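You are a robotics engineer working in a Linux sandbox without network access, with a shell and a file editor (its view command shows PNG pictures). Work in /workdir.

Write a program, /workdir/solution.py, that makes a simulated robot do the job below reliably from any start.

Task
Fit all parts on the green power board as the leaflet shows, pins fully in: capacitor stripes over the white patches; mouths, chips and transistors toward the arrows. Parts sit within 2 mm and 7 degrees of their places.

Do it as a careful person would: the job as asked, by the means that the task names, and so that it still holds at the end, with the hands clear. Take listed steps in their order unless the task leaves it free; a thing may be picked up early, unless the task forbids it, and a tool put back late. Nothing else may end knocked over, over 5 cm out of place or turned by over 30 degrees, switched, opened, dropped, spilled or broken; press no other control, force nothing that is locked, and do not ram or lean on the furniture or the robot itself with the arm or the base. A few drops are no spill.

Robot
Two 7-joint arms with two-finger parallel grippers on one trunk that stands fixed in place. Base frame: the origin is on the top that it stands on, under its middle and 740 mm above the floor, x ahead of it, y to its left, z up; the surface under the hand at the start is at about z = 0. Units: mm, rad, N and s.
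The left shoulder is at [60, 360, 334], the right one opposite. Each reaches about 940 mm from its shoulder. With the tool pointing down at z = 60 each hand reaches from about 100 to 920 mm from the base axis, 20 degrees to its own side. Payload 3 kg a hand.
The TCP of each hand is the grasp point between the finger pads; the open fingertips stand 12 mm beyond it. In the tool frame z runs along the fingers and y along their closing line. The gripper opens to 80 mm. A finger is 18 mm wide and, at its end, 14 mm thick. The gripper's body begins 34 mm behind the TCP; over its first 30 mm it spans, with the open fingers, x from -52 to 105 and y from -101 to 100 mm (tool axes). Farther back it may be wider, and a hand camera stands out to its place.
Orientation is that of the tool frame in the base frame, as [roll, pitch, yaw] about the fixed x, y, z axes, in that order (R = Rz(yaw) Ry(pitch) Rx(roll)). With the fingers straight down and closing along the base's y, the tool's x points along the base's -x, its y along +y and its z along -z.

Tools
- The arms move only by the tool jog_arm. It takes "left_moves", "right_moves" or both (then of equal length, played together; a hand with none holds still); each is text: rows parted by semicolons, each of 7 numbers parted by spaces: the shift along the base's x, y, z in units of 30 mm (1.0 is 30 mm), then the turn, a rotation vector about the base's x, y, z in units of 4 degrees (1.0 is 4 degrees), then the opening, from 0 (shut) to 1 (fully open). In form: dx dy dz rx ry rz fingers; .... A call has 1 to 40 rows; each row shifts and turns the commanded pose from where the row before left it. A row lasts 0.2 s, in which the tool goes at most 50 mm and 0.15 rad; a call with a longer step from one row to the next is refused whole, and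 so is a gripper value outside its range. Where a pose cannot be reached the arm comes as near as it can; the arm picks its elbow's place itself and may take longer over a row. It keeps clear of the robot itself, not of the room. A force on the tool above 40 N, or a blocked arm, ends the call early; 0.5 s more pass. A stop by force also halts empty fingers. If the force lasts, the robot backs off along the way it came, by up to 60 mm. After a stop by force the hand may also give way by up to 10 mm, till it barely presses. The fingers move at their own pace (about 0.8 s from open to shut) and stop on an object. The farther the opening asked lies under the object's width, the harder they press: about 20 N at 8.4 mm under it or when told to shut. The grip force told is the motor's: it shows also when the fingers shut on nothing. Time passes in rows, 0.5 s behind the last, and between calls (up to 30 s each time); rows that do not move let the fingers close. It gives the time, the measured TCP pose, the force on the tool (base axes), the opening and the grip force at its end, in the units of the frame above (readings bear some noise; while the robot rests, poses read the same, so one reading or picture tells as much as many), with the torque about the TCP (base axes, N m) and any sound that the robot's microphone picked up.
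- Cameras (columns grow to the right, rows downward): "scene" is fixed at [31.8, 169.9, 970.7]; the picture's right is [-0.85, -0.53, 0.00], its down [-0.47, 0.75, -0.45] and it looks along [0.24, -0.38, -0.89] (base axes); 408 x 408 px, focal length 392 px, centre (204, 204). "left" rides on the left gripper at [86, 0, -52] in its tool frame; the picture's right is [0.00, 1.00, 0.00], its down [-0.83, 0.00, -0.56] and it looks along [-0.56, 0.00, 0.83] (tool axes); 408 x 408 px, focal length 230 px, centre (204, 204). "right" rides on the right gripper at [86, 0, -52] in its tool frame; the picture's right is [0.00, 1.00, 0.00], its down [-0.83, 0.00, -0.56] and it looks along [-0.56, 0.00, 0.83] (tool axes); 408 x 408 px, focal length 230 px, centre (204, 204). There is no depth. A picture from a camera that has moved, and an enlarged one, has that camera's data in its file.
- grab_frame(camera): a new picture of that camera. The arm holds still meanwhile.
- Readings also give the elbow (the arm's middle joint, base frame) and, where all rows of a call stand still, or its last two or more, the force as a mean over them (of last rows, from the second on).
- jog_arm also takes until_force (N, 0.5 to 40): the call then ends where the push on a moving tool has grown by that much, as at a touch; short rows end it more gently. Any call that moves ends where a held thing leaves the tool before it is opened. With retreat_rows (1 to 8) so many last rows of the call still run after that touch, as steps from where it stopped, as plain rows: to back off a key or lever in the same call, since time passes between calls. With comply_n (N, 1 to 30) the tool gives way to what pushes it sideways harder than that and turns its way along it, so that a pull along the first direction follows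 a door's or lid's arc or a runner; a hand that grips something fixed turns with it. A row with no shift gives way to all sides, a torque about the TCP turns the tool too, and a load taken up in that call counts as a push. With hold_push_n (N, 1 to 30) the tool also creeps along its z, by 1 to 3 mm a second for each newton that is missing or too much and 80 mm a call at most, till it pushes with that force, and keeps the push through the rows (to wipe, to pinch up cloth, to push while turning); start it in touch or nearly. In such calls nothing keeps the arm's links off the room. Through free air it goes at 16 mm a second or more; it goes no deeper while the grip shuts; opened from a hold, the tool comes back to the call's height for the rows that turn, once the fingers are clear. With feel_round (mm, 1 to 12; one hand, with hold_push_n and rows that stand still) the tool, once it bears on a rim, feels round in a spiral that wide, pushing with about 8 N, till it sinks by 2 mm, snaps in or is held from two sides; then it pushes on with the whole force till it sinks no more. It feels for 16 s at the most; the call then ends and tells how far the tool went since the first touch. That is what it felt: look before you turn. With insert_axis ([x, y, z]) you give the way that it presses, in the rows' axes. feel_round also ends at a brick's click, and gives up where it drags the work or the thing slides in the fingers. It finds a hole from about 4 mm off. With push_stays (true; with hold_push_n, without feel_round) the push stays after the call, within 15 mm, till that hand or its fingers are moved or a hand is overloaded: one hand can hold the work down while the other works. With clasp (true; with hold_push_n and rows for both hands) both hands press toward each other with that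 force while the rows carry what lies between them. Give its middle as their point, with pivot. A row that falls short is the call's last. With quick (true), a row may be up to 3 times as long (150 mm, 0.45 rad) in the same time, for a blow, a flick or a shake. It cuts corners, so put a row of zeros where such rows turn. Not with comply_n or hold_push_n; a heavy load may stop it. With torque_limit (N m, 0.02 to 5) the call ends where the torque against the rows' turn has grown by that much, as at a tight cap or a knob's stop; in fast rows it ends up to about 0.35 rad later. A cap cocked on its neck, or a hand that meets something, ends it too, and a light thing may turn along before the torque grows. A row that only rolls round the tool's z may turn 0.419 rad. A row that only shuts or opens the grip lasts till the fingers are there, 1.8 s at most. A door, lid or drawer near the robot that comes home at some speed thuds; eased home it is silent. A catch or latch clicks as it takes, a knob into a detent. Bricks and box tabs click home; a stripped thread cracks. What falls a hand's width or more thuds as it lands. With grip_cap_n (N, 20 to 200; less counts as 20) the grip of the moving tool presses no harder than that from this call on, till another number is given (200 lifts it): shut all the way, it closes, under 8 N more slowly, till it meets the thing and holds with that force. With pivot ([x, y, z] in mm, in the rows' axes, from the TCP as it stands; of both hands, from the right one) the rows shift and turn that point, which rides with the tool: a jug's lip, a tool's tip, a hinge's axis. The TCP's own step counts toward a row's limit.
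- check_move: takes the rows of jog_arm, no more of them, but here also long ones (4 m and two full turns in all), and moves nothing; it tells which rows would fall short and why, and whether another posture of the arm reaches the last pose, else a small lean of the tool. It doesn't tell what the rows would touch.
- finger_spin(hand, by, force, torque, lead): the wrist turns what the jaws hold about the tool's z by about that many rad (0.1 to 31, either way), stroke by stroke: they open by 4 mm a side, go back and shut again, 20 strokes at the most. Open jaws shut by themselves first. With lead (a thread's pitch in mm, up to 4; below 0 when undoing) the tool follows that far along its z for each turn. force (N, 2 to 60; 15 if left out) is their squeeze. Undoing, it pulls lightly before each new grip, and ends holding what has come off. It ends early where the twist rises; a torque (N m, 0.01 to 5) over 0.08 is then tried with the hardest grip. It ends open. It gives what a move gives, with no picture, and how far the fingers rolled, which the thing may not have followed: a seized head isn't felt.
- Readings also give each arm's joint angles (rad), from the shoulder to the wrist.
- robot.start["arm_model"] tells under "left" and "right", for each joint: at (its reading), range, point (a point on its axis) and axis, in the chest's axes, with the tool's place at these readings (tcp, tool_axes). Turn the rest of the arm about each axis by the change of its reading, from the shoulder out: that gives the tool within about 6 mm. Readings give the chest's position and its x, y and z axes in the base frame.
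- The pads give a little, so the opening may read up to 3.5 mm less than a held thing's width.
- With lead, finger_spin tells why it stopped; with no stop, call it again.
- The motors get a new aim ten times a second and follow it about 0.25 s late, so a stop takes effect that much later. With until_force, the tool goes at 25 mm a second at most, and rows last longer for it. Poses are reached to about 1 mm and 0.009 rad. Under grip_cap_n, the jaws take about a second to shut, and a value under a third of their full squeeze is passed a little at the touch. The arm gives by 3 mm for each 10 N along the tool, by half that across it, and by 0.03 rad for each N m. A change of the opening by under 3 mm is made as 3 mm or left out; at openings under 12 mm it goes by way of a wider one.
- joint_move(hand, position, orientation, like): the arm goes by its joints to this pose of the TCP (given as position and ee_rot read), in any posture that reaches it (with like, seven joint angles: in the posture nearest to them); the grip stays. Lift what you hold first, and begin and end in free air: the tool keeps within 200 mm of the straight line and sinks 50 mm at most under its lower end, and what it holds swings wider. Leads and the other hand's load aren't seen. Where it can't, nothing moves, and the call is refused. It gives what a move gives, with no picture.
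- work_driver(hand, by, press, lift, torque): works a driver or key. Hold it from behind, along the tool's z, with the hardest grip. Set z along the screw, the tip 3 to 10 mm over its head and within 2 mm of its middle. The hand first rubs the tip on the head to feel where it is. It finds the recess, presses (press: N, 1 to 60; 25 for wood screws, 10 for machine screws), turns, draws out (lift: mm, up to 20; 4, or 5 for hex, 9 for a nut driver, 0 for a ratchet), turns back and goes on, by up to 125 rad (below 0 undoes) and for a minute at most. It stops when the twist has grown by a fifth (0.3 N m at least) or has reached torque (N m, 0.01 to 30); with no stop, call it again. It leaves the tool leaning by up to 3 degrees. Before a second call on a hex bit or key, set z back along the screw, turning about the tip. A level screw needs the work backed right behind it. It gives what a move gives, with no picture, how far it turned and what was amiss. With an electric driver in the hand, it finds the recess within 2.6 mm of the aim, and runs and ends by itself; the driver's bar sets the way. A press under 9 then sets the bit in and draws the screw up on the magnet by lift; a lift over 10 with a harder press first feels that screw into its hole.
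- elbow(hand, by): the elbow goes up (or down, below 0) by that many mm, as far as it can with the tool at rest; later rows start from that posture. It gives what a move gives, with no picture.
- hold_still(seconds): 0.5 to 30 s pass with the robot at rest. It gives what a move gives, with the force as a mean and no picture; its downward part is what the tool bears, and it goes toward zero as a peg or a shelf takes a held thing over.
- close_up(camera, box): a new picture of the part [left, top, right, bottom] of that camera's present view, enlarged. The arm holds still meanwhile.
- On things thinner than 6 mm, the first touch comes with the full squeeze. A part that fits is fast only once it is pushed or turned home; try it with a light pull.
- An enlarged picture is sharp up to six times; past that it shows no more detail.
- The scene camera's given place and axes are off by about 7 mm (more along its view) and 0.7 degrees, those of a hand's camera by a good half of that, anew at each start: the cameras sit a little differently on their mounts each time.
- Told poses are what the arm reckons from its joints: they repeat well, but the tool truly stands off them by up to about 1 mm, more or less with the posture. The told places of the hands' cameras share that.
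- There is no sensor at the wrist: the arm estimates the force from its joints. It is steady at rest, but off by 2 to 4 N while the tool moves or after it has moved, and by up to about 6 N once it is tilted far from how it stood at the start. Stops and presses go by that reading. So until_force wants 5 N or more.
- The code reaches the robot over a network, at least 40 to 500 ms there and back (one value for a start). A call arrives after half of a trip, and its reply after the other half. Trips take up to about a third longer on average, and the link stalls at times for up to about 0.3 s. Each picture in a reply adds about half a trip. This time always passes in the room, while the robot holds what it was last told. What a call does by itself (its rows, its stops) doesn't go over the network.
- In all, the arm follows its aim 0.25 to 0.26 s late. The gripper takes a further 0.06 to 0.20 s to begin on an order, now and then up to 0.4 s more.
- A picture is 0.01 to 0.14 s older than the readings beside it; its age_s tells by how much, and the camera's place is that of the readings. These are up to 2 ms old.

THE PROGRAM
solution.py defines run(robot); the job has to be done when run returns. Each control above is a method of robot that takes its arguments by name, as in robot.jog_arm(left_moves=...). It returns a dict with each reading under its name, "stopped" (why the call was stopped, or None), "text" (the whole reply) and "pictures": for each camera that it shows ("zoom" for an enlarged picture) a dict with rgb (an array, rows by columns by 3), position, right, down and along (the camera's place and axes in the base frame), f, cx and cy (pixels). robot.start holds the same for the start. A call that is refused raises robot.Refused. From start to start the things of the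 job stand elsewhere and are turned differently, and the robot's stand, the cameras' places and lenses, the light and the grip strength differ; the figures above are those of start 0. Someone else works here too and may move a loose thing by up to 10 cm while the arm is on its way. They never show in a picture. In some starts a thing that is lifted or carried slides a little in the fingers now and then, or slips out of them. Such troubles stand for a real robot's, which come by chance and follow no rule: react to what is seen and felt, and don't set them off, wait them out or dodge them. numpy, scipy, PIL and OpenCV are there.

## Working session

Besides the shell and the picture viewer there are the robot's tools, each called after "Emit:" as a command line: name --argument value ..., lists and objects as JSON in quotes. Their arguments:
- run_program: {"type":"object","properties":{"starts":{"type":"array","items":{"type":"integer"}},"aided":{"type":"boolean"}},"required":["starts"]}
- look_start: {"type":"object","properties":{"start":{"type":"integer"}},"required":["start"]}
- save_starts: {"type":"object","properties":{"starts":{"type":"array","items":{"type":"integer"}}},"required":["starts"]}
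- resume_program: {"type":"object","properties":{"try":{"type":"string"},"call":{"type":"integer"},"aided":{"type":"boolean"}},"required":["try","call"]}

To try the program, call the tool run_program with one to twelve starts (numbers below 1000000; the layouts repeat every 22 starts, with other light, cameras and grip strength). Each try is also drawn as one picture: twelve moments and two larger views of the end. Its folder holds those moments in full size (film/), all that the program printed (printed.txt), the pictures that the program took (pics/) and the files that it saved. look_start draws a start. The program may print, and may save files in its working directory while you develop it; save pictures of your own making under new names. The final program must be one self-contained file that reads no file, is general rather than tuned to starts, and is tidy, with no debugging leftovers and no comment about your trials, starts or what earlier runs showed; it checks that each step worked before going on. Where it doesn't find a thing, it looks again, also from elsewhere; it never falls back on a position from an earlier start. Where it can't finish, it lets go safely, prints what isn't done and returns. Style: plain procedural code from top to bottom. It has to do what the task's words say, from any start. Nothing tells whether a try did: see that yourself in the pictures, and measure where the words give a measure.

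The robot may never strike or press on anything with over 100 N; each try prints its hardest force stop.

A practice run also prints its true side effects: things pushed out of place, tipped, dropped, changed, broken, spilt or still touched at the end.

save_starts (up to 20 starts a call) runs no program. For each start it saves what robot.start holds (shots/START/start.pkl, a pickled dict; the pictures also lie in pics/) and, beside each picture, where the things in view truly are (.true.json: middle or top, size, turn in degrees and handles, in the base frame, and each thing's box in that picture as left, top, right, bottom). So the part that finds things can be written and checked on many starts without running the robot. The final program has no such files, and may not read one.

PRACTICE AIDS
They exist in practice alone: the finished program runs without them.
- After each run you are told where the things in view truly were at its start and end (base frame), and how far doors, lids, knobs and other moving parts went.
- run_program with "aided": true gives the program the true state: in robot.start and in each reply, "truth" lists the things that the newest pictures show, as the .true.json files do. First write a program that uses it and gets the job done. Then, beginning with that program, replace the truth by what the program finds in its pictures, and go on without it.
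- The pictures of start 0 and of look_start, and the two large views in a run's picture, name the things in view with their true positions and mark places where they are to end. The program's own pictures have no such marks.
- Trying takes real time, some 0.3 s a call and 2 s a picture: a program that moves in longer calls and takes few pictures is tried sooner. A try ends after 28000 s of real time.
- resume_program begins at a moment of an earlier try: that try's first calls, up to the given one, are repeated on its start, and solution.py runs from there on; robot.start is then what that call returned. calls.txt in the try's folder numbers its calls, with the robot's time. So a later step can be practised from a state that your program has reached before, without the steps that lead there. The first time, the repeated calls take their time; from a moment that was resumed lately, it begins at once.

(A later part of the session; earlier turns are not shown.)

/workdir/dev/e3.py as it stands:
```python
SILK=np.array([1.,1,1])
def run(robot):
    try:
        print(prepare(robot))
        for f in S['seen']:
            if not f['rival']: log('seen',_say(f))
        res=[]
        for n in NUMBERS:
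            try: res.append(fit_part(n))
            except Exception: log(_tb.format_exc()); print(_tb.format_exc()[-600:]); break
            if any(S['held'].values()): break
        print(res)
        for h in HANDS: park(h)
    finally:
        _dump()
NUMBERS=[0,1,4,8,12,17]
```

```bash
cd /workdir && wc -l src/*.py dev/e3.py dev/dbg.py && cat src/p0_head.py src/p1_data.py src/p1b_models.py
```

```text
   82 src/p0_head.py
   53 src/p1_data.py
  158 src/p1b_models.py
  111 src/p2_arm.py
  191 src/p3_world.py
  210 src/p4_cam.py
  254 src/p5_fit.py
  131 src/p6_survey.py
  260 src/p7_plan.py
  354 src/p8_act.py
   16 dev/e3.py
   58 dev/dbg.py
 1878 total
"""Fits the 19 parts of the power board, in the order of the leaflet.

Each part is found by fitting its 3-D model to pictures of the hand cameras. A part that lies on its
side is taken by its foot and handed to the other hand, which holds it from the top. The held part
is measured with both cameras, set into its holes by touch, and looked at again.

Units are mm and degrees; poses are 4 x 4 matrices. A part's frame has its origin in the middle of
its underside, z up, and its front (stripe, mouths, chips, transistor) toward -y. The board's frame
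has x along the rows of holes and y toward the leaflet.
"""
import itertools

import cv2
import numpy as np
from scipy import ndimage
from scipy.optimize import least_squares
from scipy.spatial import ConvexHull
from scipy.spatial.transform import Rotation

HANDS = ("left", "right")
OTHER = {"left": "right", "right": "left"}
S = {}  # the state of this run: the robot, its last reading, and all that has been seen so far


# ---------------------------------------------------------------- poses

def shift(x, y, z):
    T = np.eye(4)
    T[:3, 3] = x, y, z
    return T


def twist(vector, offset=(0, 0, 0)):
    """The pose with this rotation vector (rad) and this offset."""
    T = shift(*offset)
    T[:3, :3] = cv2.Rodrigues(np.asarray(vector, float))[0]
    return T


def turn(axis, degrees):
    return twist(np.eye(3)["xyz".index(axis)] * np.radians(degrees))


def inverse(T):
    out = np.eye(4)
    out[:3, :3] = T[:3, :3].T
    out[:3, 3] = -T[:3, :3].T @ T[:3, 3]
    return out


def carry(T, points):
    return np.asarray(points, float) @ T[:3, :3].T + T[:3, 3]


def placed(T, point):
    """The pose with the orientation of T and its origin at the point."""
    out = T.copy()
    out[:3, 3] = point
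    return out


def unit(v):
    return v / np.maximum(np.linalg.norm(v, axis=-1, keepdims=True), 1e-9)


def difference(A, B):
    """Shift and rotation vector (rad), in base axes, that lead from pose A to pose B."""
    return np.r_[B[:3, 3] - A[:3, 3], Rotation.from_matrix(B[:3, :3] @ A[:3, :3].T).as_rotvec()]


def apart(A, B):
    """Distance and angle between two poses."""
    d = difference(A, B)
    return np.linalg.norm(d[:3]), np.degrees(np.linalg.norm(d[3:]))


def angle(a, b):
    return np.degrees(np.arccos(np.clip(np.dot(a, b), -1, 1)))


DOWN = turn("y", 180)


# ---------------------------------------------------------------- the board, the bench and the hand

BOARD_TOP = 21.8
FOAM_TOP = 8
TALLEST = 36
PIN_LENGTH = 4.5
JOINT_MARGIN = 0.06  # rad

# The places of the leaflet, in its order: kind, x, y and turn on the board.
PLACES = [
    ("relay", -97, 0, 0), ("film capacitor", -11, 50, 0), ("film capacitor", 91, 50, 0),
    ("fuse holder", -59, 50, 0),
    ("orange terminal", 115, -48, 90), ("green terminal", -107, 46, -90),
    ("drum inductor", 81, -48, 0), ("drum inductor", 49, -48, 0),
    ("small capacitor", -55, -48, 0), ("small capacitor", -30, -48, 0),
    ("small capacitor", -5, -48, 0), ("small capacitor", 20, -48, 0),
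    ("control card", -97, -48, 0), ("transformer", 65, 0, 0), ("ring choke", 40, 50, 0),
    ("large capacitor", -53, 0, 0), ("large capacitor", -15, 0, 0),
    ("heat sink", 24, 0, 90), ("heat sink", 107, 0, -90),
]

PINS = {
    "relay": [(-10, -4), (-10, 4), (10, 0)],
    "film capacitor": [(-11, 0), (11, 0)],
    "fuse holder": [(-11, 0), (11, 0)],
    "orange terminal": [(-4, 0), (4, 0)],
    "green terminal": [(-8, 0), (0, 0), (8, 0)],
    "drum inductor": [(-5, 0), (5, 0)],
    "small capacitor": [(0, -4), (0, 4)],
    "control card": [(-12, 0), (-4, 0), (12, 0)],
    "transformer": [(-12, 14), (0, 14), (12, 14), (-10, -14), (10, -14)],
    "ring choke": [(-10, -6), (-10, 6), (10, -6), (10, 6)],
    "large capacitor": [(0, -5), (0, 5)],
    "heat sink": [(-12.6, 0), (12.6, 0)],
}

# What stands on the bench, in the board's frame: x from, to, y from, to, height.
FURNITURE = [
    (-140, 140, -75, 75, 25), (-121, 121, -75, 75, BOARD_TOP),  # the board's carrier
    (-490, -331, 213, 460, 130), (346, 506, 213, 460, 130),  # bins
    (585, 700, -560, 560, 2000), (-900, 700, 452, 560, 2000),  # walls
]
LEAFLETS = [(-219, 216), (-900, -608)]  # x from, to; they lean back at 60 degrees from y = 245
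MAP_CORNER = np.array([-900, -560])
MAP_SIZE = (1600, 1120)
MAST = (-60, 0, 68)  # x, y and radius, in the base frame

# The hand as boxes in the tool frame; a finger's y counts from its pad.
FINGER = [(-9, 9, 0, 14, -1, 12), (-9.5, 9.5, 0, 18, -8, -1), (-10, 10, 4, 22, -15, -8), (-10.5, 10.5, 9, 25, -34, -15)]
PALM = [(-19, 19, -102, 102, -108, -34), (-53, -19, -17, 17, -81, -42), (72, 109, -14, 14, -84, -47),
        (19, 80, -5, 5, -99, -70), (-45, 45, -95, 45, -160, -108)]
ROUND = ("drum inductor", "small capacitor", "large capacitor")

# ---------------------------------------------------------------- what the parts look like

# Hue, saturation from and to, width across the hue, brightness from and to.
PAINTS = {
    "mat": (211, 0.30, 0.56, 0.045, 18, 190), "foam": (343, 0.18, 0.42, 0.05, 40, 250),
    "black": (215, -0.10, 0.16, 0.07, 0, 70), "silver": (215, -0.08, 0.26, 0.06, 75, 255),
    "white": (215, -0.08, 0.16, 0.06, 65, 255), "blue": (231, 0.42, 0.85, 0.10, 35, 255),
    "yellow": (45, 0.48, 0.85, 0.09, 50, 255), "tape": (57, 0.48, 0.85, 0.09, 45, 255),
    "orange": (20, 0.52, 0.85, 0.10, 55, 255), "copper": (20, 0.45, 0.85, 0.12, 25, 255),
    "red": (359, 0.55, 0.90, 0.10, 40, 255), "green": (130, 0.40, 0.75, 0.11, 30, 220),
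    "teal": (171, 0.42, 0.80, 0.09, 25, 190), "brown": (12, 0.14, 0.45, 0.10, 18, 135),
}
PAINT_NAMES = list(PAINTS)
PAINT_TABLE = np.array(list(PAINTS.values()), np.float32)


def block(paint, x, y, z):
    return paint, np.array(list(itertools.product(x, y, z)), float)


def prism(paint, outline, ends, axes="xyz"):
    """An outline in the first two of the axes, drawn out along the third."""
    points = np.array([(a, b, c) for a, b in outline for c in ends], float)
    return paint, points[:, [axes.index(axis) for axis in "xyz"]]


def arc(radius, middle=(0, 0), start=0, end=345, step=15):
    turns = np.radians(np.arange(start, end + 1, step))
    return np.c_[np.cos(turns), np.sin(turns)] * radius + middle


def rounded(x, y, radius):
    """The outline of a rectangle with these half sides and round corners."""
    quarter = arc(radius, (x - radius, y - radius), 0, 90, 22.5)
    return np.vstack([quarter * sign for sign in itertools.product((1, -1), repeat=2)])


def terminal(paint, ways):
    side = [(-6.5, 0), (6.5, 0), (6.5, 20), (-3.5, 20), (-6.5, 17)]
    solids = [prism(paint, side, (-4 * ways, 4 * ways), "yzx")]
    for x in np.arange(ways) * 8 - 4 * (ways - 1):
        solids += [block("white", (x - 2.9, x + 2.9), (-6.6, -6.5), (3, 11.2)),
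                   block("black", (x - 2, x + 2), (-6.7, -6.6), (4.6, 9.6)),
                   prism("silver", arc(2.6, (x, 1), step=30), (20, 20.1))]
    return solids


def capacitor(paint, radius, height):
    return [prism(paint, arc(radius), (0, height)),
            prism("white", arc(radius + 0.15, (0, 0), -120, -60), (3.5, height + 0.05)),
            prism("silver", arc(0.76 * radius), (height, height + 0.1))]


SHAPES = {
    "relay": [block("blue", (-14.5, 14.5), (-6.3, 6.3), (0, 21.5)), block("white", (-12.5, -9.5), (-5, 5), (21.5, 21.6))],
    "film capacitor": [block("yellow", (-13, 13), (-5.5, 5.5), (0, 20))],
    "fuse holder": [block("black", (-16, 16), (-6, 6), (0, 10)), block("silver", (6, 11), (-3.5, 3.5), (10, 17)),
                    block("silver", (-11, -6), (-3.5, 3.5), (10, 17)), prism("white", arc(2.5, (0, 14.5), step=30), (-6, 6), "yzx")],
    "orange terminal": terminal("orange", 2),
    "green terminal": terminal("green", 3),
    "drum inductor": [prism("black", arc(9), (0, 3.3)), prism("copper", arc(7.7), (3.3, 19)), prism("black", arc(9), (19, 22))],
    "small capacitor": capacitor("teal", 8, 25.7),
    "control card": [block("black", (-16, 16), (-4, 4), (0, 8)), block("red", (-19, 19), (-0.8, 0.8), (8, 33))],
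    "transformer": [block("black", (-16, 16), (-17, 17), (0, 4)), block("black", (-18, 18), (-6, 6), (4, 27)),
                    prism("tape", rounded(11.3, 14, 3), (4, 31)), prism("red", arc(2.5, (-5, -7.7), step=30), (31, 31.1))],
    "ring choke": [block("black", (-14, 14), (-9, 9), (0, 3)), prism("green", arc(12.7, (0, 15.7)), (-5.5, 5.5), "xzy"),
                   prism("copper", arc(14, (0, 15.7), -60, 60), (-6.5, 6.5), "xzy"),
                   prism("copper", arc(14, (0, 15.7), 120, 240), (-6.5, 6.5), "xzy")],
    "large capacitor": capacitor("brown", 12.5, 36),
    "heat sink": [block("silver", (-16, 16), (-1, 1), (0, 36))]
    + [block("silver", (x - 0.55, x + 0.55), (-6.5, 6.5), (0, 36)) for x in (-16.45, -12.7, -8.85, 8.85, 12.7, 16.45)],
}


def facets(points):
    """The planes (normal, offset) of a convex solid, and the corners that lie on each."""
    planes = np.unique(ConvexHull(points).equations.round(5) + 0.0, axis=0)
    return planes, np.abs(points @ planes[:, :3].T + planes[:, 3]).T < 0.002


def spread(a, b, spacing):
    count = max(1, round(np.linalg.norm(b - a) / spacing))
    return a + (b - a) * (np.arange(count)[:, None] + 0.5) / count


def face_points(corners, normal, spacing):
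    """A grid of points that covers a convex face, and the area for which each stands."""
    u = unit(np.cross(normal, np.eye(3)[np.argmin(np.abs(normal))]))
    axes = np.array([u, np.cross(normal, u)])
    flat = (corners - corners[0]) @ axes.T
    low, high = flat.min(0), flat.max(0)
    grid = np.array(list(itertools.product(*(spread(low[i:i + 1], high[i:i + 1], spacing)[:, 0] for i in (0, 1)))))
    outline = ConvexHull(flat)
    grid = grid[(grid @ outline.equations[:, :2].T + outline.equations[:, 2]).max(1) < 1e-6]
    return corners[0] + grid @ axes, outline.volume / max(len(grid), 1)


def packed(solids):
    """The planes of some solids in one array, and where those of each begin."""
    planes = [facets(points)[0] for points in solids]
    return np.vstack(planes), np.cumsum([0] + [len(p) for p in planes[:-1]])


def depth_inside(pack, points):
    """How deep each point lies in each solid; below 0 outside."""
    planes, starts = pack
    return -np.maximum.reduceat(points @ planes[:, :3].T + planes[:, 3], starts, axis=1)


def first_hit(pack, eye, points):
    """For rays from the eye through the points: the first solid met (or -1), and how far before the point."""
    planes, starts = pack
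    rays = points - eye
    slope = (unit(rays) @ planes[:, :3].T).astype(np.float32) + np.float32(1e-7)
    t = -(planes[:, :3] @ eye + planes[:, 3]).astype(np.float32) / slope
    enter = np.maximum.reduceat(np.where(slope < 0, t, 0), starts, axis=1)
    leave = np.minimum.reduceat(np.where(slope > 0, t, 1e6), starts, axis=1)
    enter[enter >= leave] = 1e6
    nearest = enter.min(1)
    return np.where(nearest < 1e6, enter.argmin(1), -1), np.linalg.norm(rays, axis=1) - nearest


def build_model(kind):
    """Points on the faces, edges and pins of a part, from its solids."""
    solids = [points for _, points in SHAPES[kind]]
    paints = np.array([PAINT_NAMES.index(paint) for paint, _ in SHAPES[kind]])
    pack, skin, edges = packed(solids), [], []
    for paint, points in zip(paints, solids):
        planes, on = facets(points)
        thin = np.ptp(points, axis=0).min() < 0.2
        for plane, corners in zip(planes, on):
            grid, area = face_points(points[corners], plane[:3], 1.0)
            skin += [(*p, *plane[:3], area, paint) for p in grid]
        for i, j in itertools.combinations(range(len(planes)), 2):
            shared = points[on[i] & on[j]]
            if len(shared) >= 2 and np.linalg.norm(shared[-1] - shared[0]) > 0.5:
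                along = unit(shared[-1] - shared[0])
                edges += [(*p, *along, *planes[i, :3], *planes[j, :3], thin) for p in spread(shared[0], shared[-1], 1.3)]
    skin, edges = np.array(skin), np.array(edges)
    skin = skin[depth_inside(pack, skin[:, :3] + 0.03 * skin[:, 3:6]).max(1) < 0]
    edges = edges[depth_inside(pack, edges[:, :3]).max(1) < 0.02]
    tips = np.array([(x, y, -PIN_LENGTH) for x, y in PINS[kind]])
    return dict(solids=solids, paints=paints, pack=pack, skin=skin, edges=edges, tips=tips,
                corners=np.vstack(solids + [tips]), middle=np.array([0, 0, skin[:, 2].max() / 2]),
                pins=np.vstack([tips + [0, 0, up] for up in (1.0, 1.7, 2.4, 3.1, 3.8)]))


MODELS = {kind: build_model(kind) for kind in SHAPES}
CARRIER = packed([block("black", (-139, 139), (-74, 74), (0, BOARD_TOP - 0.5))[1]])

# Of these paints a part shows at least so many square mm, however it lies.
MARKS = {
    "relay": [("blue", 90)], "film capacitor": [("yellow", 120)], "fuse holder": [("black", 100)],
    "orange terminal": [("orange", 60)], "green terminal": [("green", 90)], "drum inductor": [("copper", 60), ("black", 150)],
    "small capacitor": [("teal", 40)], "control card": [("red", 80)], "transformer": [("tape", 150)],
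    "ring choke": [("copper", 30)], "large capacitor": [("brown", 90)], "heat sink": [("silver", 200)],
}
```

```bash
cd /workdir && cat src/p2_arm.py src/p3_world.py
```

```text
# ---------------------------------------------------------------- the arms

def read_arm_model():
    start = S["robot"].start
    chest = shift(*start["chest position"])
    chest[:3, :3] = np.array(start["chest axes"]).T
    S["arms"] = {}
    for hand in HANDS:
        m = start["arm_model"][hand]
        tool = shift(*m["tcp"])
        tool[:3, :3] = Rotation.from_matrix(np.array(m["tool_axes"]).T).as_matrix()
        S["arms"][hand] = dict(at=np.array(m["at"]), range=np.array(m["range"]), tool=chest @ tool,
                               point=carry(chest, m["point"]), axis=unit(np.array(m["axis"]) @ chest[:3, :3].T))


def forward(hand, q):
    """Tool pose at these joint angles, and a point and the axis of each joint."""
    m = S["arms"][hand]
    R, p = np.eye(3), np.zeros(3)
    points, axes = np.empty((7, 3)), np.empty((7, 3))
    for i, step in enumerate(Rotation.from_rotvec(m["axis"] * (q - m["at"])[:, None]).as_matrix()):
        points[i], axes[i] = R @ m["point"][i] + p, R @ m["axis"][i]
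        R = R @ step
        p = points[i] - R @ m["point"][i]
    T = shift(*p)
    T[:3, :3] = R
    return T @ m["tool"], points, axes


def posture(hand, T, near=None):
    """Joint angles for a tool pose, with the elbow up and some way from the joints' ends, or None."""
    m = S["arms"][hand]
    low, high = m["range"][:, 0] + JOINT_MARGIN, m["range"][:, 1] - JOINT_MARGIN
    wrist = T[:3, 3] - 207 * T[:3, 2] - m["point"][0]
    if not 150 < np.linalg.norm(wrist) < 800:
        return None
    if near is None:
        q = np.array([np.arctan2(wrist[1], wrist[0]) * m["axis"][0, 2], 0.2, 0, 2.0, 0, 1.0, 0])
        q[6] = difference(forward(hand, q)[0], T)[3:] @ forward(hand, q)[2][6]
    else:
        q = np.array(near, float)
    for _ in range(40):
        now, points, axes = forward(hand, q)
        error = difference(now, T) / [300, 300, 300, 1, 1, 1]
        if np.abs(error).max() < 0.001:
            q[6] = (q[6] - low[6]) % (2 * np.pi) + low[6]
            return q if q[6] < high[6] else None
        J = np.r_[np.cross(axes, now[:3, 3] - points).T / 300, axes.T]
        J[:, :6] *= (q[:6] > low[:6]) & (q[:6] < high[:6]) | ((J.T @ error)[:6] * (low + high - 2 * q)[:6] > 0)
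        back = J.T @ np.linalg.inv(J @ J.T + 0.001 * np.eye(6))
        step = back @ error + (np.eye(7) - back @ J)[:, 2] * -q[2] * min(0.5, 5 * np.abs(error).max())
        q += step / max(1, 2 * np.abs(step).max())
        q[:6] = np.clip(q[:6], low[:6], high[:6])
    return None


def command(name, **arguments):
    reply = getattr(S["robot"], name)(**arguments)
    if "left_position" in reply:
        S["reading"] = reply
    return reply


def tool(hand):
    T = shift(*S["reading"][hand + "_position"])
    T[:3, :3] = Rotation.from_euler("xyz", S["reading"][hand + "_ee_rot"]).as_matrix()
    return T


def joints(hand):
    return np.array(S["reading"][hand + "_joint angles"])


def gap(hand):
    return S["reading"][hand + "_finger_gap"]


def rows_through(hand, poses, step=42.0):
    """Rows of jog_arm that lead from the commanded pose through these poses."""
    rows, last = [], S["aim"][hand]
    for T in poses:
        d = difference(last, T)
        n = int(np.ceil(max(np.linalg.norm(d[:3]) / step, np.linalg.norm(d[3:]) / 0.14, 1e-6)))
        row = np.r_[d[:3] / 30 / n, np.degrees(d[3:]) / 4 / n, S["opening"][hand] / 80]
        rows += [" ".join("%.5f" % x for x in row)] * n
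        last = T
    return rows


def follow(hand, poses, step=42.0, **options):
    """Moves through the poses; tells whether the hand got to the last without a stop."""
    rows = rows_through(hand, poses, step)
    for i in range(0, len(rows), 40):
        reply = command("jog_arm", **{hand + "_moves": ";".join(rows[i:i + 40])}, **options)
        if reply["stopped"]:
            S["aim"][hand] = tool(hand)
            return False
    S["aim"][hand] = poses[-1]
    distance, turned = apart(tool(hand), poses[-1])
    if distance > 5 or turned > 2:
        S["aim"][hand] = tool(hand)
        return False
    return True


def in_reach(hand, poses):
    rows = rows_through(hand, poses)
    if len(rows) > 40:
        rows = rows_through(hand, poses[3::4] + poses[-1:], step=150)[:40]
    return "fall short" not in command("check_move", **{hand + "_moves": ";".join(rows)})["text"]

# ---------------------------------------------------------------- keeping clear of things

def box_skin(box, spacing):
    """Points on the faces of a box."""
    axes = [np.linspace(box[i], box[i + 1], int(np.ceil((box[i + 1] - box[i]) / spacing)) + 1) for i in (0, 2, 4)]
    points = np.stack(np.meshgrid(*axes, indexing="ij"), -1).reshape(-1, 3)
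    return points[((points == box[0::2]) | (points == box[1::2])).any(1)]


FINGER_SKIN = np.vstack([box_skin(b, 4.6) for b in FINGER])
PALM_SKIN = np.vstack([box_skin(np.add(b, [-2, 2, -2, 2, -1, 1]), 12) for b in PALM])
BALL = unit(np.array([p for p in itertools.product((-1, 0, 1), repeat=3) if any(p)], float))


def finger_skin(opening):
    one = FINGER_SKIN + [0, opening / 2, 0]
    return np.vstack([one, one * [1, -1, 1]])


def finger_boxes(least, most):
    """The boxes that both fingers sweep between two openings."""
    one = np.array(FINGER) + [0, 0, least / 2, most / 2, 0, 0]
    return np.vstack([one, one[:, [0, 1, 3, 2, 4, 5]] * [1, 1, -1, -1, 1, 1]])


def place_pose(number):
    _, x, y, degrees = PLACES[number]
    return shift(x, y, BOARD_TOP) @ turn("z", degrees)


def map_cells(points):
    cells = np.rint(carry(inverse(S["board"]), points)[..., :2] - MAP_CORNER).astype(int)
    return np.clip(cells[..., 0], 0, MAP_SIZE[0] - 1), np.clip(cells[..., 1], 0, MAP_SIZE[1] - 1)


def map_furniture():
    """Heights of the bench and of what stands fixed on it, on a 1 mm grid."""
    H = np.zeros(MAP_SIZE, np.float32)
    x0, y0 = MAP_CORNER
    for left, right in LEAFLETS:
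        H[left - x0:right - x0, 245 - y0:] = np.minimum(1.75 * np.arange(MAP_SIZE[1] - 245 + y0), 265) + 2
    for left, right, near, far, height in FURNITURE:
        H[left - x0:right - x0 + 1, near - y0:far - y0 + 1] = height
    feet = [(*MAST, 2000)] + [(*S["arms"][hand]["point"][0, :2], 72, 230) for hand in HANDS]
    for x, y, radius, height in feet:
        i, j = map_cells([x, y, 0])
        cv2.circle(H, (int(j), int(i)), radius, height, -1)
    S["furniture"] = H
    S["foam"], S["clutter"] = np.zeros(MAP_SIZE, np.uint8), np.zeros(MAP_SIZE, np.uint8)


def grown(H, radius):
    size = 2 * radius + 1
    shape = cv2.MORPH_ELLIPSE if radius < 10 else cv2.MORPH_RECT
    return cv2.dilate(H, cv2.getStructuringElement(shape, (size, size)))


def draw_part(H, kind, pose):
    for solid in MODELS[kind]["solids"]:
        corners = carry(pose, solid)
        i, j = map_cells(corners)
        i0, j0 = i.min(), j.min()
        patch = H[i0:i.max() + 1, j0:j.max() + 1]
        outline = cv2.convexHull(np.c_[j - j0, i - i0].astype(np.int32))
        np.maximum(patch, cv2.fillConvexPoly(np.zeros_like(patch), outline, float(corners[:, 2].max())), out=patch)


def map_heights():
    """Brings the height maps up to date: as they are, and grown by some safety margins."""
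    known = np.zeros(MAP_SIZE, np.float32)
    for fit in S["seen"]:
        draw_part(known, fit["kind"], shift(0, 0, 4) @ fit["pose"])
    known, ground = grown(known, 10), FOAM_TOP * S["foam"]
    H = np.maximum(S["furniture"], np.where(S["clutter"], np.where(known > 0, known, ground + TALLEST), ground))
    for number in S["fitted"]:
        draw_part(H, PLACES[number][0], S["board"] @ place_pose(number))
    S["heights"] = {radius: grown(H, radius) for radius in (0, 1, 3, 6, 20)}


def headroom(points, margin):
    """How far the lowest of these points is over whatever lies within the margin around it."""
    return (points[:, 2] - S["heights"][margin][map_cells(points)]).min()


def arm_balls(hand, q):
    """The arm as a chain of balls: their middles and radii."""
    T, points, _ = forward(hand, q)
    shoulder, elbow, wrist = points[1], points[3], points[5]
    middles = [shoulder - [0, 0, 200], *np.linspace(shoulder, elbow, 4), *np.linspace(elbow, wrist, 5)[1:],
               *carry(T, [(0, 0, -215), (0, 0, -140), (0, -60, -70), (0, 60, -70), (80, 0, -65), (0, 0, -20)])]
    return np.array(middles), np.array([70, 105, 85, 70, 85, 75, 70, 75, 70, 70, 50, 50, 50, 30, 35])


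def arm_is_clear(hand, q, other=None):
    """Whether the arm's links keep off the room and, if its joint angles are given, off the other arm."""
    middles, radii = arm_balls(hand, q)
    skin = (middles[3:10, None] + radii[3:10, None, None] * BALL).reshape(-1, 3)
    if "heights" in S and headroom(skin, 6) < 5:
        return False
    if other is None:
        return True
    others, other_radii = arm_balls(OTHER[hand], other)
    return (np.linalg.norm(middles[:, None] - others, axis=2) - radii[:, None] - other_radii).min() > 10


def hand_is_clear(hand, T, margin):
    """Whether the hand, with room for a part if it holds one, keeps this margin."""
    if "heights" not in S:
        return T[2, 3] > 230
    skin = [PALM_SKIN[::2], finger_skin(S["opening"][hand])[::5]]
    if S["held"][hand]:
        skin.append(BALL * 26 + [0, 0, 14])
    return headroom(carry(T, np.vstack(skin)), margin) > margin


def line(A, B, spacing=15):
    """Poses on the straight way from A to B."""
    d = difference(A, B)
    n = int(max(np.linalg.norm(d[:3]), 150 * np.linalg.norm(d[3:])) / spacing) + 1
    return [placed(twist(d[3:] * k) @ A, A[:3, 3] + d[:3] * k) for k in np.arange(1, n + 1) / n]


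def swing_is_clear(hand, start, end):
    """Whether the arm can go straight from one set of joint angles to the other."""
    ends = [forward(hand, q)[0] for q in (start, end)]
    way = np.linspace(start, end, int(np.abs(end - start).max() / 0.06) + 2)
    for q in way:
        T = forward(hand, q)[0]
        if T[2, 3] < min(E[2, 3] for E in ends) - 45 or not hand_is_clear(hand, T, 20):
            return False
    return all(arm_is_clear(hand, q, joints(OTHER[hand])) for q in way[1::2])


def swing(hand, T, q):
    try:
        reply = command("joint_move", hand=hand, position=T[:3, 3].tolist(), like=q.tolist(),
                        orientation=Rotation.from_matrix(T[:3, :3]).as_euler("xyz").tolist())
    except S["robot"].Refused:
        return False
    arrived = not reply["stopped"] and apart(tool(hand), T)[0] < 5
    S["aim"][hand] = T if arrived else tool(hand)
    return arrived


def raised(T, height):
    return shift(0, 0, max(0, height - T[2, 3])) @ T


def travel(hand, T, detours=True):
    """Takes the hand through free air to a pose; tells whether it got there."""
    goal, now = posture(hand, T), S["aim"][hand]
    if goal is None:
        return False
    if np.abs(goal - joints(hand)).max() < 0.5 and all(hand_is_clear(hand, P, 6) for P in line(now, T)):
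        if arm_is_clear(hand, goal, joints(OTHER[hand])) and follow(hand, [T]):
            return True
    for height in (0, 130, 190, 260, 340):
        up, over = raised(S["aim"][hand], height), raised(T, height)
        start, end = posture(hand, up, joints(hand)), posture(hand, over, goal)
        start = joints(hand) if start is None else start
        if end is None or not swing_is_clear(hand, start, end):
            continue
        if up[2, 3] > S["aim"][hand][2, 3] and not follow(hand, [up]):
            continue
        if swing(hand, over, end) and (over[2, 3] <= T[2, 3] or follow(hand, [T])):
            return True
    if detours:
        park(OTHER[hand])
        return park(hand) and travel(hand, T, False)
    return False


def park(hand):
    T = S["park"][hand]
    if apart(S["aim"][hand], T)[0] < 1 or travel(hand, T, False):
        return True
    follow(hand, [raised(S["aim"][hand], 380)])
    return swing(hand, T, posture(hand, T))


def choose_parks(left_y, right_y):
    S["park"] = {"left": shift(320, left_y, 330) @ DOWN, "right": shift(350, right_y, 330) @ DOWN}
    S["parked joints"] = {hand: posture(hand, S["park"][hand]) for hand in HANDS}


def strain(hand, q):
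    """A cost for a posture: 0 where the arm is at ease."""
    ends = S["arms"][hand]["range"]
    room = np.minimum(q - ends[:, 0], ends[:, 1] - q)
    return 4 * np.maximum(0.3 - room, 0).sum() + 2 * max(1.3 - q[3], 0) + max(abs(q[2]) - 0.3, 0)
```

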